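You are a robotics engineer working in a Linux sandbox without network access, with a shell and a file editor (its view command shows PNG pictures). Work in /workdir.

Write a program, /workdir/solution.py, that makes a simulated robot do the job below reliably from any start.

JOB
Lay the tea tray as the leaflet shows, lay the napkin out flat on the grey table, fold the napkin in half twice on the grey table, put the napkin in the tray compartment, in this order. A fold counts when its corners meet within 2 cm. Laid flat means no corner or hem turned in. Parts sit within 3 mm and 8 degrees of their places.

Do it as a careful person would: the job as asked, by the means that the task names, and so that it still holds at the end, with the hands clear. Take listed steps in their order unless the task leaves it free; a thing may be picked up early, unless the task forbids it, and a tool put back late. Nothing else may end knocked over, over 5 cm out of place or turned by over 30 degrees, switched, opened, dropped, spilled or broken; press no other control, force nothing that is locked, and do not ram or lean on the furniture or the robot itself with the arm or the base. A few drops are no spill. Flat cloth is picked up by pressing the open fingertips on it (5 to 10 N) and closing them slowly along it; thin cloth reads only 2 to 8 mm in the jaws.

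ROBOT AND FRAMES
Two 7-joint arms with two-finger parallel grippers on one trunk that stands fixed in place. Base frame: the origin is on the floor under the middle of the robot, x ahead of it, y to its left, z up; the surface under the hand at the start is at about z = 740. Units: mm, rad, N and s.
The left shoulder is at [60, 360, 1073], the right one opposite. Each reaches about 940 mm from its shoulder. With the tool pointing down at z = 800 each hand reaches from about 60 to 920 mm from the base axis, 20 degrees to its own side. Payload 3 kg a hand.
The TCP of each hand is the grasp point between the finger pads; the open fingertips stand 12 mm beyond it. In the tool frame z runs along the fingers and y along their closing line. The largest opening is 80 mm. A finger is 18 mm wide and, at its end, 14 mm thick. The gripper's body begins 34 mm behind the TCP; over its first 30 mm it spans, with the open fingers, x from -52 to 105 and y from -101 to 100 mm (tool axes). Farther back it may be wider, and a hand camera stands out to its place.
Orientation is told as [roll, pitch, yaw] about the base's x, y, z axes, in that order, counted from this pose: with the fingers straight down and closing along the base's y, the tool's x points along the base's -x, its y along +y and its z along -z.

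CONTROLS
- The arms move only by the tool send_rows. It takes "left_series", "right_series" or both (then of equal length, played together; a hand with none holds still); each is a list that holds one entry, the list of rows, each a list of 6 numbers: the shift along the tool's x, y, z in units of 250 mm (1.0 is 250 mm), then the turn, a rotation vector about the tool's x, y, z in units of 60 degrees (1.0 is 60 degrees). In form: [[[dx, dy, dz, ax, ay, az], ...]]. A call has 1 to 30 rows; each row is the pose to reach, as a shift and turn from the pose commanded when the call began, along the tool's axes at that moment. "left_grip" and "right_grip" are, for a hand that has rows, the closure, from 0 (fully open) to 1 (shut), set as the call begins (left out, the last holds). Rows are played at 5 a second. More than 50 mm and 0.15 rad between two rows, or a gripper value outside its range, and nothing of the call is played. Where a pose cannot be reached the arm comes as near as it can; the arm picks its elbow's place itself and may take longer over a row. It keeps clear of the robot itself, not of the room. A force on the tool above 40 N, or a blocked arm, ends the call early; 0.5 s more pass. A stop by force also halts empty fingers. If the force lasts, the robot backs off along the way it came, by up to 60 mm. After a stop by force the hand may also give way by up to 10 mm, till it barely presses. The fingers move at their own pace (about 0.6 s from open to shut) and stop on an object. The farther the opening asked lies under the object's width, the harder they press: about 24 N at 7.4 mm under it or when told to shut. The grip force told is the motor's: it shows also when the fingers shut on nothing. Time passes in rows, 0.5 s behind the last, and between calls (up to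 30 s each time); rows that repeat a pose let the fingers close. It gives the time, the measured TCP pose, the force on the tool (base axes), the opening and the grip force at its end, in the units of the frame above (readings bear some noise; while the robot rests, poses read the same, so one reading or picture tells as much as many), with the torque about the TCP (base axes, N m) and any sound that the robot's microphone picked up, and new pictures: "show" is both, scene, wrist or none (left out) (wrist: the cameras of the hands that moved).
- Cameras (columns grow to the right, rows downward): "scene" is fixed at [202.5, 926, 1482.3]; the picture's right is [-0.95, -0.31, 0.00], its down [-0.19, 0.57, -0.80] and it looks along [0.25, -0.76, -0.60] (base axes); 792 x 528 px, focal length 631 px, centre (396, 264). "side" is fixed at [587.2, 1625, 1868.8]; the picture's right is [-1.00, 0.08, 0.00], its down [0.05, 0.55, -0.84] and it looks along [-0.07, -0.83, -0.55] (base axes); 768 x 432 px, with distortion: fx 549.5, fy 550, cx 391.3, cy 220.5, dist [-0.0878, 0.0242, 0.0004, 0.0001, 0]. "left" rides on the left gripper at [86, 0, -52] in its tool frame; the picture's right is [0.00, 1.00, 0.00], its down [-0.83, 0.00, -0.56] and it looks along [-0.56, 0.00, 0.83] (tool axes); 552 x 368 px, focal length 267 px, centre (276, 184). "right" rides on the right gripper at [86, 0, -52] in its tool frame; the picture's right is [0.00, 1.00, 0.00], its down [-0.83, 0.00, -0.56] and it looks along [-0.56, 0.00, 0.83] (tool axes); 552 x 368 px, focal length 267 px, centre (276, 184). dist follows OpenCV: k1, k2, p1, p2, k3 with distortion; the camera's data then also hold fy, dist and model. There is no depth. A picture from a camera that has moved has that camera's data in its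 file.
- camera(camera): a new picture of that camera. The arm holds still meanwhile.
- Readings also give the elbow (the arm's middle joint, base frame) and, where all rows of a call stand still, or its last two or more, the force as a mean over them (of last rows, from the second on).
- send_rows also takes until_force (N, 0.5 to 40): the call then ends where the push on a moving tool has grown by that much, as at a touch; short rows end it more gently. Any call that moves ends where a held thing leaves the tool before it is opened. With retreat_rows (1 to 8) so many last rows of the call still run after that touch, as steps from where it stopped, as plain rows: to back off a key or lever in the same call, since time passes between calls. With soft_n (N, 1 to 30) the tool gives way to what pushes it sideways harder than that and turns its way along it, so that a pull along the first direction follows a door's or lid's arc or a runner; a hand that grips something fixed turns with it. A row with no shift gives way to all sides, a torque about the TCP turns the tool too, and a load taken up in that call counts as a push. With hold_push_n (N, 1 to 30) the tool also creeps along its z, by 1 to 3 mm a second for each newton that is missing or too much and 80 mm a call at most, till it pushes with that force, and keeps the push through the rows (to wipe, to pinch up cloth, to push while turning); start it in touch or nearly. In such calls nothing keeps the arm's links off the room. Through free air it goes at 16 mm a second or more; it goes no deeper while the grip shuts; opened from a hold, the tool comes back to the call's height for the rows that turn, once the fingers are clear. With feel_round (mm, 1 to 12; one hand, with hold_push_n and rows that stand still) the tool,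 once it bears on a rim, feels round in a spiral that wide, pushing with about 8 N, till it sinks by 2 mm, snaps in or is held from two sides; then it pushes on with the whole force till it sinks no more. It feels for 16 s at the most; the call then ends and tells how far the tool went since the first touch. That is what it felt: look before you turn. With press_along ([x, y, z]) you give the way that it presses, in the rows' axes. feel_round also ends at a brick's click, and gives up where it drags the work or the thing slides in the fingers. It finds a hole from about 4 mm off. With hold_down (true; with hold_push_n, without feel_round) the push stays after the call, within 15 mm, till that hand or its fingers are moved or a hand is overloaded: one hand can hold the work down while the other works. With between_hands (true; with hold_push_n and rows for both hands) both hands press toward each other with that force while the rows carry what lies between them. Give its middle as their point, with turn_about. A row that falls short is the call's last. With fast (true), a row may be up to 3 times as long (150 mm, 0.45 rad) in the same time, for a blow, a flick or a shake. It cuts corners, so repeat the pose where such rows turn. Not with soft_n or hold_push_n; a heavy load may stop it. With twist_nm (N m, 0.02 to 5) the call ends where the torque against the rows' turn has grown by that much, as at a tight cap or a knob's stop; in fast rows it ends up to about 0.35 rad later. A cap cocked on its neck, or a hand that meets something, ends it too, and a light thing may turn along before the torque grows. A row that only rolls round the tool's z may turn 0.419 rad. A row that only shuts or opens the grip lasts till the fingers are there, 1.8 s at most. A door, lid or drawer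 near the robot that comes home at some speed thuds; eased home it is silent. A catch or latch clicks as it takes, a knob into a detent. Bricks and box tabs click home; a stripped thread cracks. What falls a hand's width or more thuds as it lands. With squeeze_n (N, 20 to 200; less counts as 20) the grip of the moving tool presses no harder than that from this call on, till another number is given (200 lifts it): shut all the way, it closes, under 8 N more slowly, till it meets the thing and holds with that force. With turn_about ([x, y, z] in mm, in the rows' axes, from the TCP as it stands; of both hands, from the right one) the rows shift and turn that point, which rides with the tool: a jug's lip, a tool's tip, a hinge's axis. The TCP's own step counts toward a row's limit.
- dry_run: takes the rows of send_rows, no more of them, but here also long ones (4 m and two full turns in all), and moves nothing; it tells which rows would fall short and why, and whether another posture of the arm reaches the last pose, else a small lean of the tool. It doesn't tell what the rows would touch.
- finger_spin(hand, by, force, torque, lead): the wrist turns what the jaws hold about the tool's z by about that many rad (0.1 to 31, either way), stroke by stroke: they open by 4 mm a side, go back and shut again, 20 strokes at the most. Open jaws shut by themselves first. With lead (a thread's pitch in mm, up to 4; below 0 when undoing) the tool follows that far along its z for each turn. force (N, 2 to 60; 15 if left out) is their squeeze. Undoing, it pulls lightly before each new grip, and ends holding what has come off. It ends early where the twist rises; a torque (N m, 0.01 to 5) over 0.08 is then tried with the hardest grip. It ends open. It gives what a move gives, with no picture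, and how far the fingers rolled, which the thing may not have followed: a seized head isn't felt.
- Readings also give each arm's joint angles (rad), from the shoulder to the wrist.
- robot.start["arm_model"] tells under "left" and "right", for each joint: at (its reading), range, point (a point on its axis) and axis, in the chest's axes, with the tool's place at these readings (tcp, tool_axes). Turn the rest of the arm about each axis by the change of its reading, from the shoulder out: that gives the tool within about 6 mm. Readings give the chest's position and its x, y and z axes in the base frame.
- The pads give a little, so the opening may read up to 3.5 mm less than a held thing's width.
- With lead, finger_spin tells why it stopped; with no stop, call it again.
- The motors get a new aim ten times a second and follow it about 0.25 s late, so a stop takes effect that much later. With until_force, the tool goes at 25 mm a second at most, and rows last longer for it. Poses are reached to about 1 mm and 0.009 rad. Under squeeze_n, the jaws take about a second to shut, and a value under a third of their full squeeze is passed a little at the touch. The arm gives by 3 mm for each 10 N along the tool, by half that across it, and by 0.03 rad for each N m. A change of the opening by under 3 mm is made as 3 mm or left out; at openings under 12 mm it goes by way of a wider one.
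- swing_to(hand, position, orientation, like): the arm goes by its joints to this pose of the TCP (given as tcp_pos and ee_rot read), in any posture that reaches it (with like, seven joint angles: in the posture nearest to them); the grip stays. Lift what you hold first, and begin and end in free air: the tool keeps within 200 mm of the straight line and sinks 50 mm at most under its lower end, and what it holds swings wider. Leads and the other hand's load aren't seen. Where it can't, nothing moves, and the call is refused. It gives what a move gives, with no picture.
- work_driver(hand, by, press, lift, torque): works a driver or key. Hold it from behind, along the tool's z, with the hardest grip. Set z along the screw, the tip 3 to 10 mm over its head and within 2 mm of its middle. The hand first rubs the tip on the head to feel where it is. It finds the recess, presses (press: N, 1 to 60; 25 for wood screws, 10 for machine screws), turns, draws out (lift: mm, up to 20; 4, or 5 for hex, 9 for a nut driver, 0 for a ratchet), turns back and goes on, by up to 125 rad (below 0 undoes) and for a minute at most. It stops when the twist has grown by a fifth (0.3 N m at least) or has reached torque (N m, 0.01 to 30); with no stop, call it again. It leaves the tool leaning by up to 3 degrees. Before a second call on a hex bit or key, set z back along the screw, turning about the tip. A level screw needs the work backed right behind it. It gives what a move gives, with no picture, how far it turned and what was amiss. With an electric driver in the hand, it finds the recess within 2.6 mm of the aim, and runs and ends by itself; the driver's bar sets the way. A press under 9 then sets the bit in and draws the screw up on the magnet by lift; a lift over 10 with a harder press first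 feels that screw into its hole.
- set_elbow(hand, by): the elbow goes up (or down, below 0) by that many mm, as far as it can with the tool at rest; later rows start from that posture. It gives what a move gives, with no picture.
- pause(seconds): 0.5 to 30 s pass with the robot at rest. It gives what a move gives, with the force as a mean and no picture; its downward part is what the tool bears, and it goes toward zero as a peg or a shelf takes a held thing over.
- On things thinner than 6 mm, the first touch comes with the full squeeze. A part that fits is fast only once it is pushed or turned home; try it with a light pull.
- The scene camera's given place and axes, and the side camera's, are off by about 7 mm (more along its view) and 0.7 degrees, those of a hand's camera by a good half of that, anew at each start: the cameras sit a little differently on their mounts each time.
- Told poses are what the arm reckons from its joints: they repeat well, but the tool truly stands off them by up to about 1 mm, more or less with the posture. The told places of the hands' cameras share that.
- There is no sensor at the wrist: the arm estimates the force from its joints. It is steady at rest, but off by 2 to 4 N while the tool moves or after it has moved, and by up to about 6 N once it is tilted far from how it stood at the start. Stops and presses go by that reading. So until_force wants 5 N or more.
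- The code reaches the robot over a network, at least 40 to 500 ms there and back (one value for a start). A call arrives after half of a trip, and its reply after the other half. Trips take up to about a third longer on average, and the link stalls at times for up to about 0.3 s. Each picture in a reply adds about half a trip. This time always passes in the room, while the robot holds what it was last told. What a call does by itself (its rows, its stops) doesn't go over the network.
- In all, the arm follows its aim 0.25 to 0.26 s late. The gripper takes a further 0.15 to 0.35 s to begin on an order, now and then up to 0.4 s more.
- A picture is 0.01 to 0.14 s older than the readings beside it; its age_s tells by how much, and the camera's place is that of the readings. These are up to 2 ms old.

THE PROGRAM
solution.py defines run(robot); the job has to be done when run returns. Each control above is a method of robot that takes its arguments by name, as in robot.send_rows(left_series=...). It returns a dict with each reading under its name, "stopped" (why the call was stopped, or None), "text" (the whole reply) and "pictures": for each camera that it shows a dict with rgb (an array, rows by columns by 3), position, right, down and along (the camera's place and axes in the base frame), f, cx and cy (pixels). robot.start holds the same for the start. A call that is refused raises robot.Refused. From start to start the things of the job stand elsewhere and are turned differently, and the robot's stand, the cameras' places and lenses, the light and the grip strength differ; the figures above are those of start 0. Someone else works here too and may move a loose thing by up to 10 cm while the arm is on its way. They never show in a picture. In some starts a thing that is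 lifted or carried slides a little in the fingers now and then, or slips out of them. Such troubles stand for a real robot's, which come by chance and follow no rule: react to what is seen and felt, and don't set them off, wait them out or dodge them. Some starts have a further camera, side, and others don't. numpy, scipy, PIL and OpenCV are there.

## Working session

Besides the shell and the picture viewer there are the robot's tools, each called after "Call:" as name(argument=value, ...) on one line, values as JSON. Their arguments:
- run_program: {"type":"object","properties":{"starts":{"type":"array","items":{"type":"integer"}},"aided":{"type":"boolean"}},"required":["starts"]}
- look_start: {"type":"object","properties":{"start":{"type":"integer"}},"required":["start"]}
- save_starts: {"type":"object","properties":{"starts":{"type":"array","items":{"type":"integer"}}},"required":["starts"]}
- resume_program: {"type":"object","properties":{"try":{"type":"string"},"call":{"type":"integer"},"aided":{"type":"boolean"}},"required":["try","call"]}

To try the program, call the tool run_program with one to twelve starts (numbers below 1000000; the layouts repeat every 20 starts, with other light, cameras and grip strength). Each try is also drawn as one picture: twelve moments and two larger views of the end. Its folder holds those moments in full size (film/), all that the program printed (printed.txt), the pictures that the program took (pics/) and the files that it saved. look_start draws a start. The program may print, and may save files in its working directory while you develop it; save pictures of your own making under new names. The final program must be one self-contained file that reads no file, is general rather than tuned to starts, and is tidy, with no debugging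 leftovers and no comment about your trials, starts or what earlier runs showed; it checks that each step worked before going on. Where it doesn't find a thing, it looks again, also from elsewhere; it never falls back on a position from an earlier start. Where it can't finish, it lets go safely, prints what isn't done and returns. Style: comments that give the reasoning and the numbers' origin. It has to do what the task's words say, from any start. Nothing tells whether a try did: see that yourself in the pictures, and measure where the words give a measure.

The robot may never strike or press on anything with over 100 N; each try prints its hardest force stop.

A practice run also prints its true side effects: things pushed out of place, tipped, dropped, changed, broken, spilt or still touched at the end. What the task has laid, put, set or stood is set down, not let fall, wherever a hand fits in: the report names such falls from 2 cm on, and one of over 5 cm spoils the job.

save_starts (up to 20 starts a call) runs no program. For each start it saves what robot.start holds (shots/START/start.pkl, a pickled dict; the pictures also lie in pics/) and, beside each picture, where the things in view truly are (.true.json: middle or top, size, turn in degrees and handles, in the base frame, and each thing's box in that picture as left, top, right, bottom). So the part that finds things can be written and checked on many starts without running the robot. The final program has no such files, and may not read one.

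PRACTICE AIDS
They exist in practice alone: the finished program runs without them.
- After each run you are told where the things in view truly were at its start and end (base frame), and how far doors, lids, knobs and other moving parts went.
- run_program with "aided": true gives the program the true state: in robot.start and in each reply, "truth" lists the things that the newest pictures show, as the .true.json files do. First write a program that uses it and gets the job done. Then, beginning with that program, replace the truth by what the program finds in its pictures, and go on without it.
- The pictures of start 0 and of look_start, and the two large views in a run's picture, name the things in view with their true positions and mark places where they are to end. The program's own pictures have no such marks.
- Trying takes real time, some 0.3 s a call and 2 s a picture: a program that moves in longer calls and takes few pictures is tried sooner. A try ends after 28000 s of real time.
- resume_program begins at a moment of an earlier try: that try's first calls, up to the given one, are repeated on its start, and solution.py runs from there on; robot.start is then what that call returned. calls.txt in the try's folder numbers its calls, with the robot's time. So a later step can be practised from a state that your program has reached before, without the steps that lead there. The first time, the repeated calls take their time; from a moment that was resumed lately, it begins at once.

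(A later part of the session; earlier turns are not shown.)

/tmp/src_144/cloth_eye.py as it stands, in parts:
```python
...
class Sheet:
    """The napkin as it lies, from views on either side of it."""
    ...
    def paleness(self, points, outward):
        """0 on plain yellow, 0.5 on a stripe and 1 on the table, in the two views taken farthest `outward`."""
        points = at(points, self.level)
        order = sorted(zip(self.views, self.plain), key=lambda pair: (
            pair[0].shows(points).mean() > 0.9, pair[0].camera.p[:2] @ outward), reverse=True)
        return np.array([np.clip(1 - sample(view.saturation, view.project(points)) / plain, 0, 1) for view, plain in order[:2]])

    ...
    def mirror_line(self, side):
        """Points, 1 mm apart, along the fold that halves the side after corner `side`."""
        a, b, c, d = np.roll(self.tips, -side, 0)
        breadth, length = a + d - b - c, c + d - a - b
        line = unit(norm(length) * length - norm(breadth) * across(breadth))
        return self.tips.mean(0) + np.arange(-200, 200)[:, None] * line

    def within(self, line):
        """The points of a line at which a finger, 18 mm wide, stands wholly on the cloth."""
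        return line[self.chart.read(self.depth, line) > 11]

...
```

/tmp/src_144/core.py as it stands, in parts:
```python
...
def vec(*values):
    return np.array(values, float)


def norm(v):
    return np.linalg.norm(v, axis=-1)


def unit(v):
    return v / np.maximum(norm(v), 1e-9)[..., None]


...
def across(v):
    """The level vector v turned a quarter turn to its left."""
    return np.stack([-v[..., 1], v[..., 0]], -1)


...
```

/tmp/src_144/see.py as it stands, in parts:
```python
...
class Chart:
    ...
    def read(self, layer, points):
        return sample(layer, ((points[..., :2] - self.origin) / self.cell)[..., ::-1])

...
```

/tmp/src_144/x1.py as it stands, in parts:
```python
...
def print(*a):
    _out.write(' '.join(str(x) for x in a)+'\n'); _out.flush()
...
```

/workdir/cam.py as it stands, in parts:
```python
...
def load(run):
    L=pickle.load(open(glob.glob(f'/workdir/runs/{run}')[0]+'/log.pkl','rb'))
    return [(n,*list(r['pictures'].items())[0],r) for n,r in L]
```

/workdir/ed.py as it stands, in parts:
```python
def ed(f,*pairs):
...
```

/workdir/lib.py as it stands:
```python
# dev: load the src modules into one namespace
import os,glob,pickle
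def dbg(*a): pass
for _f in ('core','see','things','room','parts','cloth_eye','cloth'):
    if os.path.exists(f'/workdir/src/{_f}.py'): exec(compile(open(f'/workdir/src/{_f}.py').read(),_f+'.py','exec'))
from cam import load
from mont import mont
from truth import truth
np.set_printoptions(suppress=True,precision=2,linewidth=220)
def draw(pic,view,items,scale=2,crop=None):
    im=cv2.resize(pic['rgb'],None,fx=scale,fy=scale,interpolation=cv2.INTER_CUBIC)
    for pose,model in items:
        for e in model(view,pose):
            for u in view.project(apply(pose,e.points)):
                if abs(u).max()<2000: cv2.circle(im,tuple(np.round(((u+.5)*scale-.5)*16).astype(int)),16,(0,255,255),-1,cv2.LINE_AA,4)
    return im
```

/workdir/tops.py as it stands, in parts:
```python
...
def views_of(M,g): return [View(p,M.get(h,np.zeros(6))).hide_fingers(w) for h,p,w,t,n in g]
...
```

```bash
cd /workdir && sed -n 255,305p src/cloth.py && cat /tmp/st2.py && cat final.py && cat /tmp/e8.py
```

```text
            if not self.board_home or norm(self.room.board.p - self.board_home.p) < 15:
                return
            self.push_board(self.board_home.p)
        if norm(self.room.board.p - self.board_home.p) > 45:  # the task allows 50
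            raise Failed("the board is not back in its place")

    # ------------------------------------------------------------ laying it flat

    def slide(self, goals, step):
        """Slides the cloth under the fingertips, which grip it far better than the table does."""
        room = self.room
        room.move({hand: Pose(at(goal.p, room.pose(hand).p[2]), goal.R) for hand, goal in goals.items()}, step, hold_push_n=6)

    def drag(self, paths, opening):
        self.approach(paths, opening)
        self.press(paths, 6)
        self.slide({hand: path[-1] for hand, path in paths.items()}, 12)

    def scrape(self, paths, opening):
        """Over the table's edge, where a flap drops from under the cloth, and back, which opens it."""
        [path] = paths.values()
        self.drag(paths, opening)
        self.room.rest(paths, 4, hold_push_n=6)
        self.slide({hand: shifted(path[-1], vec(40, 0, 0)) for hand in paths}, 6)
        # Pushed any farther the cloth would crumple, so it is towed the rest of the way by its far part.
        way = (path[0].p - path[-1].p)[:2] - vec(40, 0)
        tows = (self.stance([stroke(fingertips(path[-1]) + vec(ahead, 0), way, yaws)], opening)
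                for yaws in (facing(way), ANY_YAW) for ahead in (230, 195, 160))
        if tow := next(filter(None, tows), None):
            self.rise()
            self.drag(tow, opening)

    def skim(self, paths, opening):
        """Strokes outward just above the cloth, which catches only what stands up from it."""
        self.approach(paths, opening)
        self.room.move({hand: [path[0], path[0], path[-1]] for hand, path in paths.items()}, step=6)

    def tweak(self, paths, opening):
        """Pinches up a ridge across a fold, which makes a small flap spring out, and spreads the ridge again."""
        self.pinch(paths, opening)
        self.room.move({hand: [shifted(path[0], z * UP) for z in (25, 25, 4, 1, -1)] for hand, path in paths.items()}, step=10)
        self.room.rest(paths, 3, opening=opening)

    def unfurl(self, paths, opening):
        """Peels a folded edge back till the flap beneath it lies outward, and brings the edge back low."""
        self.pinch(paths, opening)
        self.carry({hand: path[:-1] for hand, path in paths.items()}, opening)
        dbg(pic(self.room, max(paths), 'peel'))
        self.room.move({hand: path[-1] for hand, path in paths.items()}, step=15)
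        self.smooth({hand: path[0] for hand, path in paths.items()}, opening)

exec(open('/workdir/tops.py').read().split("if __name__")[0])
ims=[]
for s,f,M,g in sorted(pickle.load(open('/tmp/folds144.pkl','rb')),key=lambda o:o[1]):
    if f==3: continue
    V=views_of(M,g); t=g[-1][3]; C=vec(*t['own_corners'])[:,:2]; sh=Sheet(V,C.mean(0))
    e=np.roll(sh.tips,-1,0)-sh.tips; line=sh.within(sh.mirror_line(2 if f==1 else np.argmax(e[:,0]*norm(e))))
    lead=across(line[1]-line[0]); o=np.arange(-22,23)
    P=sh.paleness(line[:,None]+o[:,None]*lead,lead).mean(0)+sh.paleness(line[:,None]+o[:,None]*lead,-lead).mean(0)
    P=ndimage.gaussian_filter(P,(4,1.5)); pos=o[P.argmax(1)]
    tr=[(C[a]+C[b])/2 for a,b in (((0,3),(1,2)) if f==1 else ((0,1),(2,3)))]
    print(s,f,pos[np.linspace(0,len(pos)-1,9).astype(int)],'true',[round(float((p-line[0])@lead),1) for p in tr],line[0].round())
    ch=Chart(sh.middle,vec(190,190),1.25); v=V[-1]; px=v.project(at(ch.points,741)).astype(np.float32); im=cv2.remap(v.picture['rgb'],px[...,0],px[...,1],cv2.INTER_CUBIC)
    im=np.clip(im*(170/np.percentile(im[...,2],85)),0,255).astype(np.uint8); U=lambda p:((p-ch.origin)/1.25)[::-1].round().astype(int).tolist()
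    for p in line[[0,-1]]: cv2.circle(im,U(p),2,(0,0,255),-1)
    for p in sh.tips: cv2.circle(im,U(p),2,(0,160,0),-1)
    im=np.ascontiguousarray(im[::-1,::-1][:304,:304]); cv2.putText(im,str(s),(2,12),0,.5,(0,0,0)); ims.append(im)
ims+=[0*im]*2
cv2.imwrite('v/a.jpg',np.vstack([np.hstack(ims[i:i+5]) for i in range(0,20,5)])[...,::-1])
# final.py : writes the clean solution.py from src/
import re,ast
s=''.join(open('/workdir/src/%s.py'%m).read() for m in 'core see things room parts cloth_eye cloth job'.split())
s=''.join(l for l in s.splitlines(True) if not l.strip().startswith('dbg('))
s=s.replace("except Failed as failure:\n            pass","except Failed:\n            pass")
assert not re.search(r'dbg|SPY|VARIANT',s)
open('/workdir/solution.py','w').write(s); t=ast.parse(s)
names=[n.id for n in ast.walk(t) if isinstance(n,ast.Name) and isinstance(n.ctx,ast.Load)]+[n.attr for n in ast.walk(t) if isinstance(n,ast.Attribute) and isinstance(n.ctx,ast.Load)]
defs=[n.name for n in ast.walk(t) if isinstance(n,(ast.FunctionDef,ast.ClassDef))]+[n.id for n in ast.walk(t) if isinstance(n,ast.Name) and isinstance(n.ctx,ast.Store)]+[n.attr for n in ast.walk(t) if isinstance(n,ast.Attribute) and isinstance(n.ctx,ast.Store)]
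print(len(s.splitlines()),'lines; unused:',sorted(set(defs)-set(names)-{'_','run','__init__'}),'long:',sum(len(l)>140 for l in s.splitlines()))
for f in ast.walk(t):
    if isinstance(f,ast.FunctionDef):
        ld={n.id for n in ast.walk(f) if isinstance(n,ast.Name) and isinstance(n.ctx,ast.Load)}
        un=({a.arg for a in f.args.args}|{n.id for n in ast.walk(f) if isinstance(n,ast.Name) and isinstance(n.ctx,ast.Store)})-ld-{'_','self'}
        if un: print(f.name,un)
def run(robot):
    room,c=setup(robot,2); c.fold_and_stow(); c.withdraw(); dbg(c.doubts)
```

```bash
cd /workdir && cat src/core.py && cat /tmp/common.py && cat src/xl.py && cat build.sh x.sh
```

```text
import itertools
from collections import Counter, namedtuple

import cv2
import numpy as np
from scipy import ndimage
from scipy.optimize import least_squares
from scipy.spatial import cKDTree
from scipy.spatial.transform import Rotation

# ---------------------------------------------------------------- geometry

LEFT, RIGHT = HANDS = ("left", "right")
OTHER = {LEFT: RIGHT, RIGHT: LEFT}
SIDE = {LEFT: 1.0, RIGHT: -1.0}
UP = np.array([0.0, 0.0, 1.0])
FINGERS_DOWN = np.diag([-1.0, 1.0, -1.0])  # tool axes at roll = pitch = yaw = 0
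TABLE = 740.0  # height of the table top, as told
Pose = namedtuple("Pose", "p R")


class Failed(Exception):
    """A step that cannot be completed; the text says why."""


def vec(*values):
    return np.array(values, float)


def norm(v):
    return np.linalg.norm(v, axis=-1)


def unit(v):
    return v / np.maximum(norm(v), 1e-9)[..., None]


def wrap(angle):
    return (angle + np.pi) % (2 * np.pi) - np.pi


def heading(angle):
    return np.stack([np.cos(angle), np.sin(angle)], -1)


def bearing(v):
    return np.arctan2(v[..., 1], v[..., 0])


def across(v):
    """The level vector v turned a quarter turn to its left."""
    return np.stack([-v[..., 1], v[..., 0]], -1)


def at(xy, z):
    xy = np.asarray(xy, float)[..., :2]
    return np.concatenate([xy, np.broadcast_to(z, xy.shape[:-1])[..., None]], -1)


def turn(rotation_vector):
    return Rotation.from_rotvec(rotation_vector).as_matrix()


def tipped(lean):
    """Rotation that tips the vertical toward `lean`, by the length of `lean` in rad."""
    return turn([-lean[1], lean[0], 0.0])


def lean_of(axis):
    return heading(bearing(axis)) * np.arccos(np.clip(axis[2], -1, 1))


def attitude(yaw, lean=(0.0, 0.0)):
    """Tool axes: fingers down, turned by `yaw`, then the wrist tipped toward `lean`."""
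    return tipped(lean) @ turn(yaw * UP) @ FINGERS_DOWN


def shifted(pose, by):
    return Pose(pose.p + by, pose.R)


def drawn_back(pose, by):
    return shifted(pose, -by * pose.R[:, 2])


# ---------------------------------------------------------------- arms

SHOULDER = {hand: vec(60, 360 * SIDE[hand], 1073) for hand in HANDS}
# From arm_model: the wrist lies 207 mm behind the TCP, and the last joint turns
# 2.86 rad either way from a middle that is 0.785 rad inward of the arm's bearing.
WRIST_BACK, YAW_SPAN, YAW_MIDDLE = 207.0, 2.86, 0.785
TIP = 12.0  # fingertips beyond the TCP


def yaw_and_lean(hand, pose):
    """Inverse of attitude(), with the yaw unwrapped into the last joint's range.

    Also gives how far that yaw is from the middle of the range.
    """
    lean = lean_of(-pose.R[:, 2])
    yaw = bearing((tipped(lean).T @ pose.R @ FINGERS_DOWN)[:, 0])
    wrist = pose.p - WRIST_BACK * pose.R[:, 2]
    middle = bearing(wrist - SHOULDER[hand]) - SIDE[hand] * YAW_MIDDLE
    return middle + wrap(yaw - middle), lean, abs(wrap(yaw - middle))


def wrist_of(hand, pose):
    """Where the forearm ends, and how steeply it runs down to there with the elbow up.

    From arm_model: the upper arm is 327 mm long, the forearm 393 mm, and it ends 88 mm off the tool's axis.
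    """
    z, out = pose.R[:, 2], drawn_back(pose, WRIST_BACK).p - SHOULDER[hand]
    radial = unit(at(out, 0))
    wrist = out - 88 * unit(radial - (radial @ z) * z)
    span = np.clip(norm(wrist), 100, 719)
    return SHOULDER[hand] + wrist, np.arccos((span ** 2 + 393 ** 2 - 327 ** 2) / (2 * 393 * span)) - np.arcsin(unit(wrist)[2])


def comfort(hand, pose):
    """How far within the arm's reach a pose is: below 0 it is out of reach, from 1 on easy.

    The elbow's range lets the wrist be 213 to 719 mm from the shoulder. The wrist
    bends back by 0.58 rad from the forearm's end, which is itself bent by 0.21 rad.
    """
    (wrist, slope), z = wrist_of(hand, pose), pose.R[:, 2]
    out = wrist - SHOULDER[hand]
    bend = np.arctan2(-z[2], unit(at(out, 0)) @ z) - slope - 0.21
    return min((norm(out) - 225) / 60, (700 - norm(out)) / 60, (bend + 0.45) / 0.3,
               (YAW_SPAN - 0.2 - yaw_and_lean(hand, pose)[2]) / 0.6, 1)


def between(hand, a, b, shares):
    """Poses part of the way from a to b, turning the way round that the last joint allows."""
    (yaw_a, lean_a, _), (yaw_b, lean_b, _) = yaw_and_lean(hand, a), yaw_and_lean(hand, b)
    return [Pose(a.p + s * (b.p - a.p), attitude(yaw_a + s * (yaw_b - yaw_a), lean_a + s * (lean_b - lean_a)))
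            for s in shares]


def rows_needed(hand, a, b, step):
    (yaw_a, lean_a, _), (yaw_b, lean_b, _) = yaw_and_lean(hand, a), yaw_and_lean(hand, b)
    angle = np.hypot(abs(yaw_b - yaw_a) + 0.4 * norm(lean_b - lean_a), norm(lean_b - lean_a))
    return int(max(norm(b.p - a.p) / step, angle / 0.14)) + 1  # a row may turn 0.15 rad


class Arms:
    """Moves the two hands through poses given in the base frame."""

    def __init__(self, robot):
        self.robot = robot
        self.reading = robot.start

    def pose(self, hand):
        R = Rotation.from_euler("xyz", self.reading[hand + "_ee_rot"]).as_matrix() @ FINGERS_DOWN
        return Pose(vec(*self.reading[hand + "_tcp_pos"]), R)

    def width(self, hand):
        return self.reading[hand + "_width"]

    def force(self, hand):
        return vec(*self.reading.get(hand + "_mean force", self.reading[hand + "_force"]))

    def series(self, paths):
        arguments = {}
        for hand, path in paths.items():
            now = self.pose(hand)
            arguments[hand + "_series"] = [[
                [*(now.R.T @ (pose.p - now.p) / 250),
                 *(Rotation.from_matrix(now.R.T @ pose.R).as_rotvec() / (np.pi / 3))] for pose in path]]
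        return arguments

    def play(self, paths, opening=None, **options):
        """One call of send_rows. True if it was neither stopped nor fell short."""
        arguments = self.series(paths)
        if opening is not None:
            arguments.update({hand + "_grip": float(np.clip(1 - opening / 80, 0, 1)) for hand in paths})
        self.reading = self.robot.send_rows(**arguments, **options)
        return self.reading["stopped"] is None and not any("out of reach" in key for key in self.reading)

    def trace(self, goals, step):
        """Rows through each hand's waypoints; the hands pass their waypoints together."""
        goals = {hand: [goal] if isinstance(goal, Pose) else list(goal) for hand, goal in goals.items()}
        paths = {hand: [self.pose(hand)] for hand in goals}
        for leg in zip(*goals.values()):
            count = max(rows_needed(hand, paths[hand][-1], goal, step) for hand, goal in zip(goals, leg))
            for hand, goal in zip(goals, leg):
                paths[hand] += between(hand, paths[hand][-1], goal, np.arange(1, count + 1) / count)
        return {hand: path[1:] for hand, path in paths.items()}

    def move(self, goals, step=47.0, opening=None, **options):
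        """Straight moves of `step` mm a row (50 allowed), in calls of 30 rows."""
        paths = self.trace(goals, step)
        for start in range(0, len(next(iter(paths.values()))), 30):
            if not self.play({hand: path[start:start + 30] for hand, path in paths.items()}, opening, **options):
                return False
        return True

    def shift(self, hands, by, **options):
        return self.move({hand: shifted(self.pose(hand), by) for hand in hands}, **options)

    def rest(self, hands, rows, **options):
        return self.play({hand: [self.pose(hand)] * rows for hand in hands}, **options)

    def swing(self, hand, goal):
        """By the joints to `goal`, in the posture nearest to the plain one with the elbow up."""
        azimuth, yaw = bearing(goal.p - SHOULDER[hand]), yaw_and_lean(hand, goal)[0]
        try:
            self.reading = self.robot.swing_to(
                hand=hand, position=goal.p.tolist(),
                like=[-SIDE[hand] * azimuth, 0.3, 0.0, 2.0, 0.0, 0.8, SIDE[hand] * (yaw - azimuth)],
                orientation=Rotation.from_matrix(goal.R @ FINGERS_DOWN).as_euler("xyz").tolist())
        except self.robot.Refused:
            return False
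        return self.reading["stopped"] is None
def held_state(robot):
    room,c=setup(robot,True)
    ends=vec(*(fingertips(room.pose(h)) for h in HANDS)); lead=SPY.lead=across(unit(ends[0]-ends[1]))
    return room,c,ends,lead
def side_pic(room,tag,cam='left'):
    SPY.tag=tag; room.robot.camera(camera=cam); SPY.tag=''
def stow_paths(c,spot,lead,landing,opening):
    room=c.room
    for twist in sorted(wrap(bearing(room.tray.R[:, 0]) + vec(0, np.pi) - bearing(lead)), key=abs):
        if paths := c.stance(hoist(spot[None], lead, twist, apply(room.tray, COMPARTMENT), landing, landing[0][1]), opening):
            return paths,heading(bearing(lead)+twist)
def final(c):
    room=c.room; c.rise(); m=apply(room.tray, COMPARTMENT); room.go(RIGHT,above(RIGHT,m,200,yaw_and_lean(RIGHT,room.pose(RIGHT))[0]),opening=80); dbg(pic(room,RIGHT,'end'))
def finish_fold(room,c,lead,length=40):
    P={h:room.pose(h) for h in HANDS}
    room.rest(HANDS,2,opening=30)
    room.move({h:[shifted(P[h],at(a*length*lead,z-15)) for a,z in ((0.6,11),(0.85,4),(1,-1),(1,-1))] for h in HANDS},step=5); dbg(pic(room,RIGHT,'swept'))
    c.rise(); dbg(pic(room,RIGHT,'folded')); SPY.last=vec(*SPY.truth['napkin']['own_corners'])
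def pinch_stow(c,spot,lead,bite,opening):
    room=c.room; e=81-bite
    paths,way=stow_paths(c,spot,lead,[(-135,250),(-135,125),(-60,85),(e+10,45),(e+25,30),(e+12,16),(e,8)],opening)
    [(h,path)]=paths.items()
    c.pinch(paths,opening,FIRM); dbg(shut(room,paths,spot,SPY.lead))
    c.carry({h:path[:-2]},opening); SPY.lead=heading(bearing(SPY.lead)+bearing(way)-bearing(lead))
    room.move({h:path[-2:]},step=6); dbg(pic(room,h,'down'))
    c.smooth({h:shifted(path[-1],-8*UP)},opening); dbg(pic(room,h,'open'))
    final(c)
def knock(room,c,lead,two,ks=(0,6,12,18)):
    s=c.look(); side=across(lead); C=SPY.last[:,:2]
    hem=(C@side).min()-6; b=s.outline@side; a=s.outline@lead
    spine=a[abs(b-hem+8)<6].max(initial=a.max()-20)+2; tail=(C@lead).min()
    dbg('hem',hem,spine,tail)
    p=lambda a,b:a*lead+b*side
    paths=c.stance([stroke(p(spine+9+8,hem-8),-8*lead,facing(lead))]*two+[stroke(p(tail-9-8,hem),8*lead,facing(lead))],0,(0.5,0))
    c.approach(paths,0); *stop,push=paths
    room.move({push:shifted(paths[push][0],-3*UP)},step=1); room.rest([push],3); f=room.force(push)[2]; z=room.pose(push).p[2]; dbg('touch',z,f)
    room.shift([push],max(f-1,0)*0.3*UP); room.rest([push],3); dbg('touch',room.pose(push).p[2],room.force(push)[2])
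    for h in stop: room.move({h:paths[h][-1]},step=2)
    for k in ks:
        room.move({push:Pose(at(paths[push][-1].p[:2]+k*lead,room.pose(push).p[2]),paths[push][0].R)},step=2); dbg(pic(room,push,'push'),[pic(room,h,'stop')[:0] for h in stop])
    room.move({push:shifted(room.pose(push),at(-20*lead,2))},step=4); dbg(pic(room,push,'off'))
    c.rise(); dbg(pic(room,push,'end'))
def corners(): return vec(*SPY.truth['napkin']['own_corners'])[:,:2]
def knock1(room,c,way,inward,beyond=8,inset=4):
    C=corners(); p=lambda a,b:a*way+b*inward
    a0,a1=(C@way).min(),(C@way).max(); b=(C@inward).max()+inset
    paths=c.stance([stroke(p(a0-17,b),(a1-a0+8+beyond)*way,facing(way))],0,(0,0)); [(h,path)]=paths.items()
    c.approach(paths,0)
    room.move({h:shifted(path[0],-3*UP)},step=1); room.rest([h],3); f=room.force(h)[2]
    room.shift([h],(f-5)*0.3*UP)
    room.move({h:Pose(at(path[-1].p,room.pose(h).p[2]),path[0].R)},step=2); dbg(h,f,pic(room,h,'push'))
    room.move({h:[shifted(room.pose(h),at(-15*way,2)),shifted(room.pose(h),at(-15*way,70))]},step=8); dbg(pic(room,h,'off'))

import os,re,glob,json
START=int(os.getcwd().split('start')[-1]) if 'start' in os.getcwd() else 0
def setup(robot,parts=True):
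    room=Room(robot)
    for f in sorted(glob.glob('/workdir/runs/*_start%d/out.txt'%START)):
        for l in open(f):
            if l.startswith('MOUNT'): room.mount[l.split()[1]]=vec(*re.search(r'\[(.*?)\]',l).group(1).split())/[1,1,1,57,57,57]
    if len(room.mount)<2: room.mount={}; room.survey()
    else:
        for h in HANDS: dbg('MOUNT',h,room.mount[h]*[1,1,1,57,57,57])
    T=json.load(open('/workdir/truth.json'))[str(START%20)]
    P=lambda n,dy=0:Pose(at(T[n].get('centre',T[n].get('top')),740),turn(np.radians(T[n]['yaw']+dy)*UP))
    room.table=P('grey table',-90); room.tray=P('tea tray'); room.leaflet=P('leaflet',90)
    if 'white parts board' in T: room.board=P('white parts board',90)
    if parts:
        for p in SEATS:
            if parts==2: room.parts[p]=room.seat(p)
            elif _NAMES[p.name] in T: room.parts[p]=shifted(P(_NAMES[p.name]),8*UP)
    room.napkin=vec(T['napkin']['centre']); c=Cloth(room)
    c.choose_place()
    return room,c
def home(room):
    for h in HANDS: room.swing(h,LOOKOUT[h])
def variant():
    if 'm_start' in os.getcwd(): return 0
    k=int(open('/workdir/v/variant').read()); open('/workdir/v/variant','w').write(str(k+1)); dbg('VARIANT',k); return k
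#!/bin/bash
# build.sh [jobfile] : dev build with harness
cd /workdir; F=""; for m in core see things room parts cloth_eye cloth; do [ -f src/$m.py ] && F="$F src/$m.py"; done
cat $F ${1:-src/job.py} src/dev.py > solution.py && python3 -m py_compile solution.py && wc -l solution.py
#!/bin/bash
# usage: x.sh < experiment ; builds solution.py from all modules + helpers + experiment + harness
cd /workdir; cat src/xl.py - > /tmp/exp.py; ./build.sh /tmp/exp.py
echo 0 > /workdir/v/variant; chmod 666 /workdir/v/variant
```

```bash
cd /workdir && diff -rq src /tmp/src_144; cat /tmp/e10.py; cat tops.py; cat shown.py; cat mock.py; cat feas.py; cat rel.sh bad.sh lg.sh
```

```text
def squeeze(room,c,sheet,way,inward,Ds,opening,inset,leans=(0.5,0.5)):
    a=sheet.frame@way; b=(sheet.frame@inward).min()+inset; p=lambda a:a*way+b*inward
    tasks=[stroke(p(a.max()+9+10),-10*way,facing(way)),stroke(p(a.min()-9-10),(10+np.ptp(a)-min(Ds))*way,facing(way))]
    paths=c.stance(tasks,opening,leans)
    if not paths: dbg('PIC nostance'); return
    stop,push=paths; dbg('PIC',stop,push,[np.round(yaw_and_lean(h,paths[h][0])[1],2).tolist() for h in paths],np.ptp(a))
    c.approach(paths,opening)
    room.move({h:shifted(path[0],-3*UP) for h,path in paths.items()},step=1.5); room.rest(paths,3); dbg('PIC f',[room.force(h)[2] for h in paths])
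    room.move({h:shifted(room.pose(h),(room.force(h)[2]-4)*0.3*UP) for h in paths})
    def to(s,q): room.move({h:Pose(room.pose(h).p+at(p(v)-fingertips(room.pose(h)),0),paths[h][0].R) for h,v in ((stop,s),(push,q))},step=3)
    for D in Ds:
        to(a.max()+9,a.max()-D-9); dbg(pic(room,push,'push%d'%D),pic(room,stop,'stop')[:0],[room.force(h)[2] for h in paths])
        to(a.max()+12,a.min()-14); dbg(pic(room,push,'off'))
    c.rise()
def run(robot):
    room,c,ends,lead=held_state(robot); v=variant()
    room.rest(HANDS,3,opening=60); c.rise(); s=c.look()
    e=unit(np.roll(s.frame,-1,0)-s.frame); way=e[(e@lead).argmax()]; inward=-across(way)
    squeeze(room,c,s,way,inward,(155,147,138,125),30,40)
    s=c.look()
    squeeze(room,c,s,inward,way,(158,150,138),30,40)
    s=c.look()
    globals()['BITE']=64; globals()['STOWING']=[(a-16*(z<120),z) for a,z in STOWING]
    c.stow(s); c.rise(); c.stowed()
# tops.py RUN [starts] [sel] [scale] : ortho pictures of the napkin at every 'top' look -> v/a.jpg
import sys,re
exec(open('/workdir/lib.py').read())
def mounts(d):
    m={}
    for l in open(d+'/out.txt'):
        if l.startswith('MOUNT'):
            m[l.split()[1]]=np.array([float(x) for x in re.search(r'\[(.*?)\]',l).group(1).split()])/[1,1,1,57,57,57]
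    return m
def pairs(d):
    L=pickle.load(open(d+'/log.pkl','rb')); M=mounts(d); G={}
    for n,r in L:
        if ' top' in n:
            h,p=list(r['pictures'].items())[0]; t=[t for t in r['truth'] or [] if t['name']=='napkin']
            G.setdefault(n.split(' ',1)[1],[]).append((h,p,r['state'][h+'_width'],t[0] if t else None,n.split()[0]))
    return M,G
def views_of(M,g): return [View(p,M.get(h,np.zeros(6))).hide_fingers(w) for h,p,w,t,n in g]
if __name__=='__main__':
    run=sys.argv[1]; D=sorted(glob.glob(f'/workdir/runs/{run}_start*'),key=lambda d:int(d.split('start')[1]))
    if len(sys.argv)>2 and sys.argv[2]: D=[f'/workdir/runs/{run}_start{s}' for s in sys.argv[2].split(',')]
    sel=sys.argv[3] if len(sys.argv)>3 and sys.argv[3] else ':'; sc=float(sys.argv[4]) if len(sys.argv)>4 else 0.55
    rows=[]
    for d in D:
        M,G=pairs(d); row=[]
        for tag,g in eval('list(G.items())['+sel+']'):
            V=views_of(M,g); t=g[0][3] or g[-1][3]
            big=Chart(vec(500,50),vec(300,450),6.); m=big.points[big.share(V,'yellow',741)>.9]
            mid=np.median(m,0) if len(m) else vec(450,100)
            if t: mid=(vec(*t['corners']).mean(0))[:2] if 'corners' in t else vec(*t['centre'])[:2]
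            ch=Chart(mid,vec(215,215),1/sc); ims=[]
            for v in V:
                px=v.project(at(ch.points,741)).astype(np.float32); ims.append(cv2.remap(v.picture['rgb'],px[...,0],px[...,1],cv2.INTER_CUBIC))
            im=np.ascontiguousarray(np.clip(ims[-1]*(150/np.percentile(ims[-1][...,2],85)),0,255).astype(np.uint8)[::-1,::-1]); N=int(430*sc); im=im[:N,:N].copy()
            if t:
                for k,c in enumerate(t['own_corners']):
                    u=((mid-c[:2]+215)*sc)[::-1].astype(int); cv2.circle(im,tuple(u),2,(255,0,0),-1); cv2.putText(im,str(k)+('^%d'%(c[2]-741) if c[2]>744 else ''),tuple(u+3),0,.35,(200,0,0),1)
            cv2.putText(im,d.split('start')[1]+g[-1][4]+' '+tag[3:]+(' %.2f'%t['lies_open'] if t else ''),(2,11),0,.4,(0,255,255),1)
            row.append(im)
        rows.append(row)
    cols=int(sys.argv[5]) if len(sys.argv)>5 else 0
    if cols: f=sum(rows,[]); rows=[f[i:i+cols] for i in range(0,len(f),cols)]
    n=max(map(len,rows)); z=np.zeros((N,N,3),np.uint8)
    cv2.imwrite('/workdir/v/a.jpg',np.vstack([np.hstack(r+[z]*(n-len(r))) for r in rows])[...,::-1],[1,88])
# shown.py COLS SCALE RUN_startN:call,call ...  -> v/a.jpg   (pictures by call number)
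import sys,pickle
from mont import *
ims=[];lab=[]
for a in sys.argv[3:]:
    run,calls=a.split(':'); L=pickle.load(open('/workdir/runs/'+run.replace('_','_start')+'/log.pkl','rb'))
    for c in calls.split(','):
        for n,r in L:
            k=int(n.split()[0][1:])
            if c[0].isalpha():
                if not n.split(' ',1)[1].startswith(c): continue
                c0=True
            else: c0=False
            if c0 or ('-' in c and int(c.split('-')[0])<=k<=int(c.split('-')[1])) or ('-' not in c and k==int(c)):
                cam,p=list(r['pictures'].items())[0];im=p['rgb']
                im=im[::-1,::-1] if cam in('left','right') else cv2.resize(im,(552,368),interpolation=cv2.INTER_AREA)
                ims.append(np.ascontiguousarray(im));lab.append(f'{run} {cam} {n}')
mont(ims,int(sys.argv[1]),'v/a.jpg',float(sys.argv[2]),lab)
# mock.py RUN_N : smoke test of solution.py with an ideal fake robot that replays the logged pictures
import sys,os,pickle,numpy as np,time
from scipy.spatial.transform import Rotation as Ro
run,n=sys.argv[1].split('_'); L=pickle.load(open(f'/workdir/runs/{run}_start{n}/log.pkl','rb'))
skip=int(sys.argv[2]) if len(sys.argv)>2 else 0
L=[l for l in L if int(l[0].split()[0][1:])>=skip]
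os.makedirs('/tmp/m_start'+n,exist_ok=True); os.chdir('/tmp/m_start'+n)
D=np.diag([-1.,1,-1])
class R:
    class Refused(Exception): pass
    def __init__(s):
        s.st=dict(L[0][1]['state']); s.st={k:v for k,v in s.st.items() if 'reach' not in k}; s.st['stopped']=None; s.start=dict(s.st,truth=L[0][1]['truth']); s.i={}; s.n=0
    def out(s):
        s.n+=1
        if s.n>1500: raise SystemExit('too many calls')
        return dict(s.st,text='')
    def camera(s,camera):
        P=[r for _,r in L if camera in r['pictures']] or [L[0][1]]; k=s.i[camera]=s.i.get(camera,-1)+1; r=P[min(k,len(P)-1)]
        return dict(pictures={camera:list(r['pictures'].values())[0]},truth=r['truth'],stopped=None)
    def swing_to(s,hand,position,orientation,like=None):
        s.st[hand+'_tcp_pos']=position; s.st[hand+'_ee_rot']=orientation; return s.out()
    def pause(s,seconds): return s.out()
    def send_rows(s,**k):
        for h in('left','right'):
            if h+'_series' in k:
                rows=np.array(k[h+'_series'][0]); assert 1<=len(rows)<=30,len(rows)
                assert np.linalg.norm(np.diff(np.vstack([np.zeros(6),rows])[:,:3],axis=0),axis=1).max()*250<=50*(3 if k.get('fast') else 1)
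                M=Ro.from_euler('xyz',s.st[h+'_ee_rot']).as_matrix()@D
                s.st[h+'_tcp_pos']=(s.st[h+'_tcp_pos']+M@rows[-1,:3]*250).tolist()
                s.st[h+'_ee_rot']=Ro.from_matrix(M@Ro.from_rotvec(rows[-1,3:]*np.pi/3).as_matrix()@D).as_euler('xyz').tolist()
                if h+'_grip' in k: s.st[h+'_width']=max(80*(1-k[h+'_grip']),2)
                s.st[h+'_force']=[0,0,k.get('hold_push_n',0)]
        return s.out()
g={}; exec(compile(open('/workdir/solution.py').read(),'/workdir/solution.py','exec'),g); t=time.time(); r=R(); g['run'](r)
o=open('out.txt').read() if os.path.exists('out.txt') else ''; print('calls',r.n,'time %.0f'%(time.time()-t),o[o.index('Traceback'):][-900:] if 'Traceback' in o else 'ok')
exec(open('/workdir/lay.py').read())
from multiprocessing import Pool
class S(Sheet):
    def __init__(s,tips):
        s.tips=s.frame=tips; s.middle=tips.mean(0); s.handles=[Corner(t,None,1) for t in tips]
    def within(s,line):
        e=unit(np.roll(s.tips,-1,0)-s.tips); return line[np.min([(line-t)@across(k) for t,k in zip(s.tips,e)],0)>11]
def one(L):
    room,c,m,T=mk(L)
    if m<20:
        c.push_board=lambda g: setattr(room,'board',Pose(g,room.board.R)); c.make_room()
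    o='L%d %s'%(L,c.place); s=S(c.place+DIAGONALS*160)
    msgs=[]; globals()['dbg']=lambda *a: msgs.append(a)
    class Stop(Exception): pass
    def stop(p,*a): c.p=p; raise Stop
    c.approach=stop
    def tr(f,*a):
        try: f(*a)
        except Stop: return ' '+' '.join(str(np.round(x,2)) if isinstance(x,float) else str(x) for x in msgs[-1]).replace('np.float64','')
        except Failed: return ' FAIL'
    o+=tr(c.first_fold,s)
    l,r=(fingertips(c.p[h][-4]) for h in HANDS); u=unit(l-r); n=across(u); mid=(l+r)/2-66*n
    o+=tr(c.second_fold,S(mid+DIAGONALS@vec(160*u,80*n)))
    l,r=(fingertips(c.p[h][-1]) for h in HANDS); u=unit(l-r); n=across(u); mid=(l+r)/2-66*n
    o+=tr(c.stow,S(mid+DIAGONALS@vec(84*u,84*n)))+' %.2f'%norm(yaw_and_lean(*[(h,p[0]) for h,p in c.p.items()][0])[1])
    return o.replace("'",'').replace('(','').replace(')','').replace(',','')
with Pool(2) as P:
    for o in P.imap(one,range(20)): print(o)
#!/bin/bash
for d in runs/$1_start*; do r=${d#runs/}; echo "== $r looks $(grep -c ^SEE $d/out.txt)"; ./lg.sh $r '^REL|SHUT|^FOLD|^STOW|Error|Failed|FAILED' 200 | sed 's/ open.*//; s/[(),]//g; s/ off \[[^]]*\]//; s/ lat .*//' | tr -d "'" | tr '\n' ' ' | sed 's/FOLD/\nF/g; s/STOW/\nS/g' | sed '/^$/d'; echo; done
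#!/bin/bash
for d in runs/$1_start*; do grep -E "passed its|blocked|reach|FAILED|Error|Failed|REFUSED" $d/out.txt | sed "s/'like': \[[^]]*\]//; s/the force on the tool passed.*/40N/; s/approached as far as the arm can//; s/^/${d#*start}:/" | cut -c1-${2:-230}; done
#!/bin/bash
# lg.sh RUN_startN [grep pattern]
grep -v '^  #\|   spot' /workdir/runs/$1/out.txt | sed 's/array//g; s/np.float64//g; s/  */ /g; s/\(\.[0-9][0-9]\)[0-9]*/\1/g; s/\[ /[/g' | grep -E "${2:-.}" | cut -c1-${3:-190}
```

```bash
cd /workdir && for s in 66 71; do echo == $s; grep -E '^SEE|^FLAWS|^DO|^PLACE' runs/144_start$s/out.txt | sed -E 's/^SEE ([0-9]+) call ([0-9]+) spread ([0-9.]+).*/\1 \3/; s/^FLAWS \[\(([^)]*)\).*/F(\1)/; s/^DO ([a-z]+) (.*) \[.(left|right).*/\1 \2/; s/np.int64//; s/, /,/g' | tr -d "'" | tr '\n' ' ' | sed -E 's/ ([0-9]+ [01]\.[0-9]+ F)/\n\1/g' | cut -c1-70; echo; done; cat lay.py
```

```text
== 66
PLACE [486. 116.] 24.7 0 0.27 DOWN teapot [0.1 1.  0.8] DOWN teapot [0
1 0.269 F(1,199,611,108) drag (2,) 353.6
2 0.341 F(4,201,554,10) drag (1,2) 144.8
3 0.611 F(1,129,549,159) drag (0,1) 175.0
4 0.841 F(-10,45,567,253) scrape 3 38
5 0.982 F(37,-9,273,172) scrape 4 43.5
6 0.832 F(1,51,285,268) drag (2,3) 62.3
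7 0.854 F(0,49,285,257) drag (0,1) 78.6
8 0.983 F(40,0,292,295) skim 3 35.2
9 0.982 F(40,0,291,296) skim 1 29.8
10 0.985 F(40,0,290,297) tweak 3 28.2
11 0.989 F(40,0,289,291) drag (0,3) 22.5
12 1.01 F(26,0,613,279) skim 2 23.8
13 1.01 F(26,0,610,285) tweak 1 21.2
14 0.986 F(40,0,327,311) scrape 3 45.2
15 1.01 F(26,0,591,287) scrape 5 29
16 0.884 F(0,46,281,36) drag (2,3) 64.6
17 0.887 F(-4,46,283,17) skim 4 35.2
18 0.887 F(-3,46,283,14) drag (0,3) 55.1
19 1.04 F(16,0,636,280) tweak 2 14.5
20 0.989 F(25,0,633,278) drag (pleat,(0),1) 19
21 1.04 F(37,-11,650,95) tweak 0 26.5
22 1.02 F(36,-11,654,93) drag (pleat,(1),1) 19
23 1.03 F(34,-8,652,96) tweak 1 18
24 0.989 F(36,-5,654,93) unfurl 1 17.2
25 0.862 F(2,78,617,249) drag (pleat,(1),0.65) 45.5
26 0.954 F(-2,46,633,-14) drag (pleat,(1),0.35) 26.5
27 0.95 F(-3,38,631,-17) drag (0,1) 23.2
28 0.961 F(40,0,338,313) skim 3 35.2
29 0.962 F(-11,36,608,293) unfurl 7 30
30 0.921 F(0,41,635,12) drag square 19.8
31 0.935 F(36,0,658,290) tweak 7 25.2
32 0.931 F(26,40,621,287) drag (pleat,(1),1) 30
33 0.949 F(34,20,660,87) drag (2,3) 38.3
34 1.01 F(36,-7,659,83) tweak 0 26
35 0.989 F(37,-8,660,84) skim 2 21.5
36 1.01 F(36,-4,660,87) 37 0.526 38 0.305
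39 0.305 F(0,163,407,39) drag (2,3) 344.5
40 0.306 F(-7,168,602,107) drag (3,) 296.4
41 0.306 F(40,165,636,108) drag (0,) 144.0
42 0.291 F(21,178,667,22) drag (1,3) 209.2
43 0.326 F(19,172,450,118) drag (1,2) 196.0
44 0.353 F(-7,159,457,203) drag (0,2) 447.6
45 0.393 F(16,158,548,170) drag (1,3) 231.2
46 0.468 F(4,197,552,216) drag (1,2) 223.0
47 0.457 F(20,184,433,173) drag (0,2) 126.0
48 0.476 F(0,139,298,157) drag (0,1) 136.7
49 0.522 F(-7,102,570,-21) drag (0,1) 124.4
50 0.59 F(-12,198,476,29) drag (0,3) 34.3
51 0.647 F(-13,196,498,9) drag (0,2) 65.4
52 0.647 F(-13,191,472,-8) drag (0,3) 32.7
53 0.681 F(34,185,489,-3) drag (0,2) 58.2
54 0.673 F(31,175,470,-1) drag (2,) 12.3
55 0.68 F(14,170,430,-21) drag (0,1) 38
56 0.694 F(32,173,470,4) drag (pleat,(1),0.35) 90
57 0.723 F(16,173,472,0) drag (0,2) 56.1
58 0.688 F(34,174,455,8) drag (2,) 25.8
59 0.67 F(8,162,353,-22) drag (0,) 28.3
60 0.704 F(9,167,435,10) drag (pleat,(0),0.65) 90
61 0.717 F(1,156,432,14) drag (pleat,(0),0.35) 81.5
62 0.747 F(0,155,452,10) drag (0,2) 67.4
63 0.68 F(8,164,377,-13) drag (0,1) 38.6
64 0.699 F(7,167,435,17) drag (2,) 26.4
65 0.684 F(3,158,338,-18) drag (pleat,(0),1) 69.5
66 0.711 F(-1,154,343,-14) drag (pleat,(0),0.65) 83.5
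67 0.746 F(-7,125,330,-8) scrape 3 42.5
68 0.798 F(-10,113,296,44) drag (0,2) 58.6
69 0.746 F(-12,124,342,21) drag (2,3) 74.6
70 0.762 F(-3,115,344,6) drag (pleat,(0),0.35) 61
71 0.765 F(-5,111,340,8) scrape 4 42.2
72 0.796 F(0,116,514,-15) drag (0,3) 56.1
73 0.81 F(-7,109,404,13) scrape 5 38.2
74 0.691 F(-7,101,273,19) 

== 71
PLACE [552. 188.] 26.7 0 0.24 DOWN teapot [ 0.4 -0.3 -0.2] DOWN teapot
1 0.241 F(-3,226,572,140) drag (0,2) 670.4
2 0.387 F(8,186,568,192) drag (1,3) 322.2
3 0.541 F(-3,119,634,251) drag (0,1) 262.3
4 0.681 F(-8,73,441,95) drag (1,2) 161.6
5 0.743 F(9,59,509,328) drag (1,3) 130.5
6 0.743 F(-1,60,429,52) drag (0,1) 139.9
7 0.736 F(5,61,518,345) drag (0,3) 78
8 0.767 F(1,64,508,69) drag (1,2) 71.2
9 0.754 F(0,55,524,78) drag (2,3) 44.7
10 0.794 F(5,49,546,291) drag (0,1) 59.1
11 0.784 F(6,56,558,340) drag (1,3) 89.8
12 0.757 F(10,71,500,295) drag (1,2) 130.5
13 0.802 F(4,60,534,301) drag (pleat,(1),1) 40
14 0.828 F(4,50,420,292) drag (0,3) 43.1
15 0.826 F(9,56,486,297) drag (pleat,(1),0.65) 34.5
16 0.825 F(2,49,503,300) scrape 3 31.8
17 0.85 F(7,55,468,301) drag (pleat,(1),0.35) 31
18 0.842 F(6,49,451,291) drag (0,3) 58.7
19 0.838 F(7,54,495,299) drag (1,2) 73.3
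20 0.834 F(7,51,489,312) drag (1,3) 39.8
21 0.868 F(9,52,488,322) drag (pleat,(1),1) 36
22 0.856 F(0,47,487,53) drag (pleat,(1),0.65) 30
23 0.847 F(4,49,506,310) skim 3 21.8
24 0.851 F(5,50,508,313) drag (1,2) 66.9
25 0.856 F(3,46,493,306) drag (pleat,(0),0.35) 25
26 0.856 F(0,51,484,42) drag (0,3) 47.4
27 0.856 F(6,52,498,303) drag (0,1) 26.5
28 0.858 F(7,53,491,347) drag (2,3) 42.1
29 0.881 F(0,43,433,300) unfurl 3 33.6
30 0.835 F(9,59,432,300) skim 2 35.2
31 0.865 F(6,49,436,363) drag (0,2) 36.6
32 0.856 F(0,50,406,59) unfurl 2 33.1
33 0.666 F(36,134,515,346) drag (1,3) 98.7
34 0.763 F(18,98,527,321) drag (pleat,(1),0.35) 52.5
35 0.816 F(2,66,527,333) drag (pleat,(0),1) 30
36 0.844 F(6,59,515,352) 

exec(open('/workdir/lib.py').read())
import json
TR=json.load(open('/workdir/truth.json'))
class FR:
    start={}
def mk(n,stacked=True):
    room=Room(FR()); T=TR[str(n)]
    P=lambda n,dy=0:Pose(at(T[n].get('centre',T[n].get('top')),740),turn(np.radians(T[n]['yaw']+dy)*UP))
    room.table=P('grey table',-90); room.tray=P('tea tray'); room.leaflet=P('leaflet',90); room.board=P('white parts board',90) if 'white parts board' in T else Pose(at(np.mean([T[k]['centre'] for k in ('clay teapot','tea infuser','teapot lid','cup saucer','tea cup')],0),740),np.eye(3))
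    for p in (TEAPOT,INFUSER,LID,SAUCER,CUP): room.parts[p]=room.seat(p)
    c=Cloth(room); m=c.choose_place(); return room,c,m,T
```

```bash
cd /workdir && cat > /tmp/ed1.py <<'E'
from ed import ed
ed('cloth_eye',
'''        """Points, 1 mm apart, along the fold that halves the side after corner `side`."""
        a, b, c, d = np.roll(self.tips, -side, 0)
        breadth, length = a + d - b - c, c + d - a - b
        line = unit(norm(length) * length - norm(breadth) * across(breadth))
        return self.tips.mean(0) + np.arange(-200, 200)[:, None] * line
''','''        """Points, 1 mm apart, along the line that halves the side after corner `side`."""
        a, b, c, d = np.roll(self.tips, -side, 0)
        breadth, length = a + d - b - c, c + d - a - b
        line = unit(norm(length) * length - norm(breadth) * across(breadth))
        return self.within(self.tips.mean(0) + np.arange(-200, 200)[:, None] * line)

    def fold_line(self, side):
        """The same line, told more exactly by the middle stripe, which runs 2.5 mm beside it."""
        line, offsets, reach = self.mirror_line(side), np.arange(-22, 23), np.arange(200)[:, None]
        lead, steps = across(line[1] - line[0]), np.arange(len(line))
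        pale = sum(self.paleness(line[:, None] + offsets[:, None] * lead, way * lead).mean(0) for way in (1, -1))
        slope, start = siegelslopes(offsets[ndimage.gaussian_filter(pale, (4, 1.5)).argmax(1)][::3], steps[::3])
        stripe = line + np.outer(start + slope * steps, lead)
        ahead, behind = (self.chart.read(self.mask, stripe[:, None] + way * reach * lead).sum(1) for way in (1, -1))
        return stripe + np.clip(np.median(ahead - behind) / 2, -2.5, 2.5) * lead

    def dent(self, point):
        """How far the outline near a point falls short of a string drawn round the napkin."""
        outline = self.outline.astype(np.float32)
        taut, slack = (cv2.pointPolygonTest(ring, point.tolist(), True) for ring in (cv2.convexHull(outline), outline))
        return taut - slack
''')
ed('core','from scipy.spatial.transform import Rotation\n','from scipy.spatial.transform import Rotation\nfrom scipy.stats import siegelslopes\n')
E
python3 /tmp/ed1.py; cat > /tmp/st3.py <<'E'
exec(open('/workdir/tops.py').read().split("if __name__")[0])
for s,f,M,g in sorted(pickle.load(open('/tmp/folds144.pkl','rb')),key=lambda o:o[1]):
    if f==3: continue
    V=views_of(M,g); t=g[-1][3]; C=vec(*t['own_corners'])[:,:2]; sh=Sheet(V,C.mean(0))
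    e=np.roll(sh.tips,-1,0)-sh.tips; k=2 if f==1 else np.argmax(e[:,0]*norm(e)); o=[]
    tr=[(C[a]+C[b])/2 for a,b in (((0,3),(1,2)) if f==1 else ((0,1),(2,3)))]
    if f==2: tr=[C.mean(0)]
    for line in sh.mirror_line(k),sh.fold_line(k):
        lead=across(unit(line[-1]-line[0])); o.append([round(float((p-line[0])@lead),1) for p in tr])
    m=sh.mirror_line(k)
    print(s,f,o,'shift',((line-m)@lead)[[0,-1]].round(1),'dent',[round(sh.dent(p),1) for p in line[[0,-1]]])
E
python3 /tmp/st3.py; grep -n "def read" -A8 src/see.py
```

```text
60 1 [[2.9, -2.7], [-0.7, 0.4]] shift [ 3.4 -2.9] dent [2.1, 2.1]
61 1 [[1.9, 0.7], [2.4, 1.2]] shift [-0.5 -0.5] dent [4.9, 1.9]
62 1 [[3.2, -0.9], [1.1, 4.0]] shift [ 1.9 -4.8] dent [2.1, 0.6]
64 1 [[0.6, -0.2], [-0.8, -1.6]] shift [1.4 1.4] dent [2.7, 2.1]
65 1 [[0.4, -1.3], [7.5, -3.8]] shift [-6.8  2.2] dent [2.6, 3.3]
66 1 [[-0.2, 8.1], [3.1, 5.3]] shift [-3.1  3.1] dent [2.1, 1.0]
67 1 [[1.8, -2.3], [0.3, -3.8]] shift [1.5 1.5] dent [6.2, 4.2]
68 1 [[5.1, -0.2], [0.5, 2.0]] shift [ 4.4 -2. ] dent [3.0, 0.6]
69 1 [[3.9, -1.5], [2.4, -3.0]] shift [1.5 1.5] dent [4.3, 3.5]
60 2 [[7.6], [3.3]] shift [ 4.8 12.4] dent [0.9, 4.2]
61 2 [[2.1], [1.6]] shift [0.5 0.5] dent [0.0, 8.3]
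62 2 [[6.4], [6.9]] shift [-0.5  0.5] dent [0.3, 6.9]
64 2 [[-1.3], [-0.2]] shift [-1.1 -1.1] dent [0.0, 0.7]
65 2 [[-0.7], [-0.5]] shift [-0.3 -0.3] dent [0.3, 4.3]
66 2 [[7.4], [9.9]] shift [-2.5 -2.5] dent [0.1, 3.4]
67 2 [[0.4], [0.9]] shift [-0.5 -0.5] dent [0.0, 3.6]
68 2 [[1.5], [3.1]] shift [-1.5  0.6] dent [0.2, 5.8]
69 2 [[0.9], [0.4]] shift [0.5 0.5] dent [0.4, 6.0]
266:    def read(self, layer, points):
267-        return sample(layer, ((points[..., :2] - self.origin) / self.cell)[..., ::-1])
268-
269-    def slopes(self, views, z):
270-        """For each view, the relative rise of the light from cell to cell."""
271-        return np.array([np.stack(np.gradient(np.log(self.lay(view, view.channels[LIGHT], z))), -1) for view in views])
272-
273-    def around(self, layer, offsets):
274-        """For each cell, the mean of the layer at these offsets from it."""
```

```bash
cd /workdir && for s in 60 61 62 64 65 66 67 68 69; do echo -n "$s "; grep -E '^REL1|^SHUT \[|^FOLD|PIC hang' runs/144_start$s/out.txt | head -7 | sed -E 's/FOLD ([12]).*/F\1/; s/ lat .*//; s/.* off/off/; s/PIC hang w [0-9.]+//; s/ w \[[^]]*\]//' | tr -d ',' | tr '\n' ' '; echo; done; python3 /tmp/st2.py | head -9
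```

```text
60 F1 off [-1.4 -0.6] draw [-23 -19 15 15]  REL1 [-1 -6] [-2 -7] REL1 [3 -5] [6 -1] F2 off [1.2 1.6] draw [-37 21 24 -35]  HANG [167 161 158 160] 
61 F1 off [-1.2 -1.7] draw [-21 -19 16 15]  REL1 [9 -2] [4 -5] REL1 [6 -3] [4 -3] F2 off [1.7 2.4] draw [-29 29 31 -28]  HANG [170 169 163 158] 
62 F1 off [-1.0 -2.1] draw [-18 -18 15 16]  REL1 [21 -10] [13 -2] REL1 [5 -7] [0 6] F2 off [1.1 1.8] draw [-24 19 26 -26]  HANG [182 174 156 161] 
64 F1 off [-1.2 -0.8] draw [-17 -23 17 15]  REL1 [18 2] [7 -3] REL1 [5 0] [11 -2] F2 off [1.4 1.9] draw [-28 30 32 -32]  HANG [170 172 163 158] 
65 F1 off [-1.6 -2.2] draw [-19 -20 13 17]  REL1 [16 -4] [6 -6] REL1 [6 -3] [10 -5] F2 off [0.9 1.3] draw [-26 15 17 -26]  HANG [160 181 181 154] 
66 F1 off [-0.8 -1.1] draw [-18 -21 14 15]  REL1 [-1 -5] [-6 30] REL1 [-1 -8] [0 38] F2 off [1.6 0.9] draw [-21 17 20 -22]  HANG [179 179 136 157] 
67 F1 off [-0.9 0.2] draw [-22 -16 19 16]  REL1 [23 -8] [6 0] REL1 [4 -6] [8 0] F2 off [1.6 0.9] draw [-23 10 13 -24] REL1 [7 4] [-2 4] 
68 F1 off [-1.2 -1.9] draw [-18 -20 17 15]  REL1 [5 -7] [5 -7] REL1 [4 -6] [5 -3] F2 off [1.6 1.4] draw [-22 27 31 -24]  HANG [176 162 160 156] 
69 F1 off [-0.5 -0.7] draw [-20 -19 14 17]  REL1 [1 -6] [5 -6] REL1 [4 -5] [7 -6] F2 off [1.1 1.7] draw [-23 27 29 -25]  HANG [176 160 160 160] 
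60 1 [ 0  0 -1 -1 -2 -3 -4 -5 -5] true [2.9, -2.7] [551. -17.]
61 1 [-2 -3 -4 -3 -4 -3 -3 -3 -3] true [1.9, 0.7] [541. -40.]
62 1 [-1 -1 -2 -3 -5 -6 -5 -6 -6] true [3.2, -0.9] [547. -60.]
64 1 [ 0 -2 -1 -1  0  1  0  0 -1] true [0.6, -0.2] [524. -37.]
65 1 [-3 -6 -7 -7 -5 -3 -2 -1 -3] true [0.4, -1.3] [498. -38.]
66 1 [-6 -5 -4 -3 -3 -2  0  0  0] true [-0.2, 8.1] [499. -14.]
67 1 [-3  0  0  1  2  0 -2 -4 -4] true [1.8, -2.3] [447.  91.]
68 1 [ 1  1  1  0 -1 -2 -3 -4 -4] true [5.1, -0.2] [ 503. -119.]
69 1 [ 0  0 -2 -2 -2 -1 -1 -1 -3] true [3.9, -1.5] [537.  60.]
```

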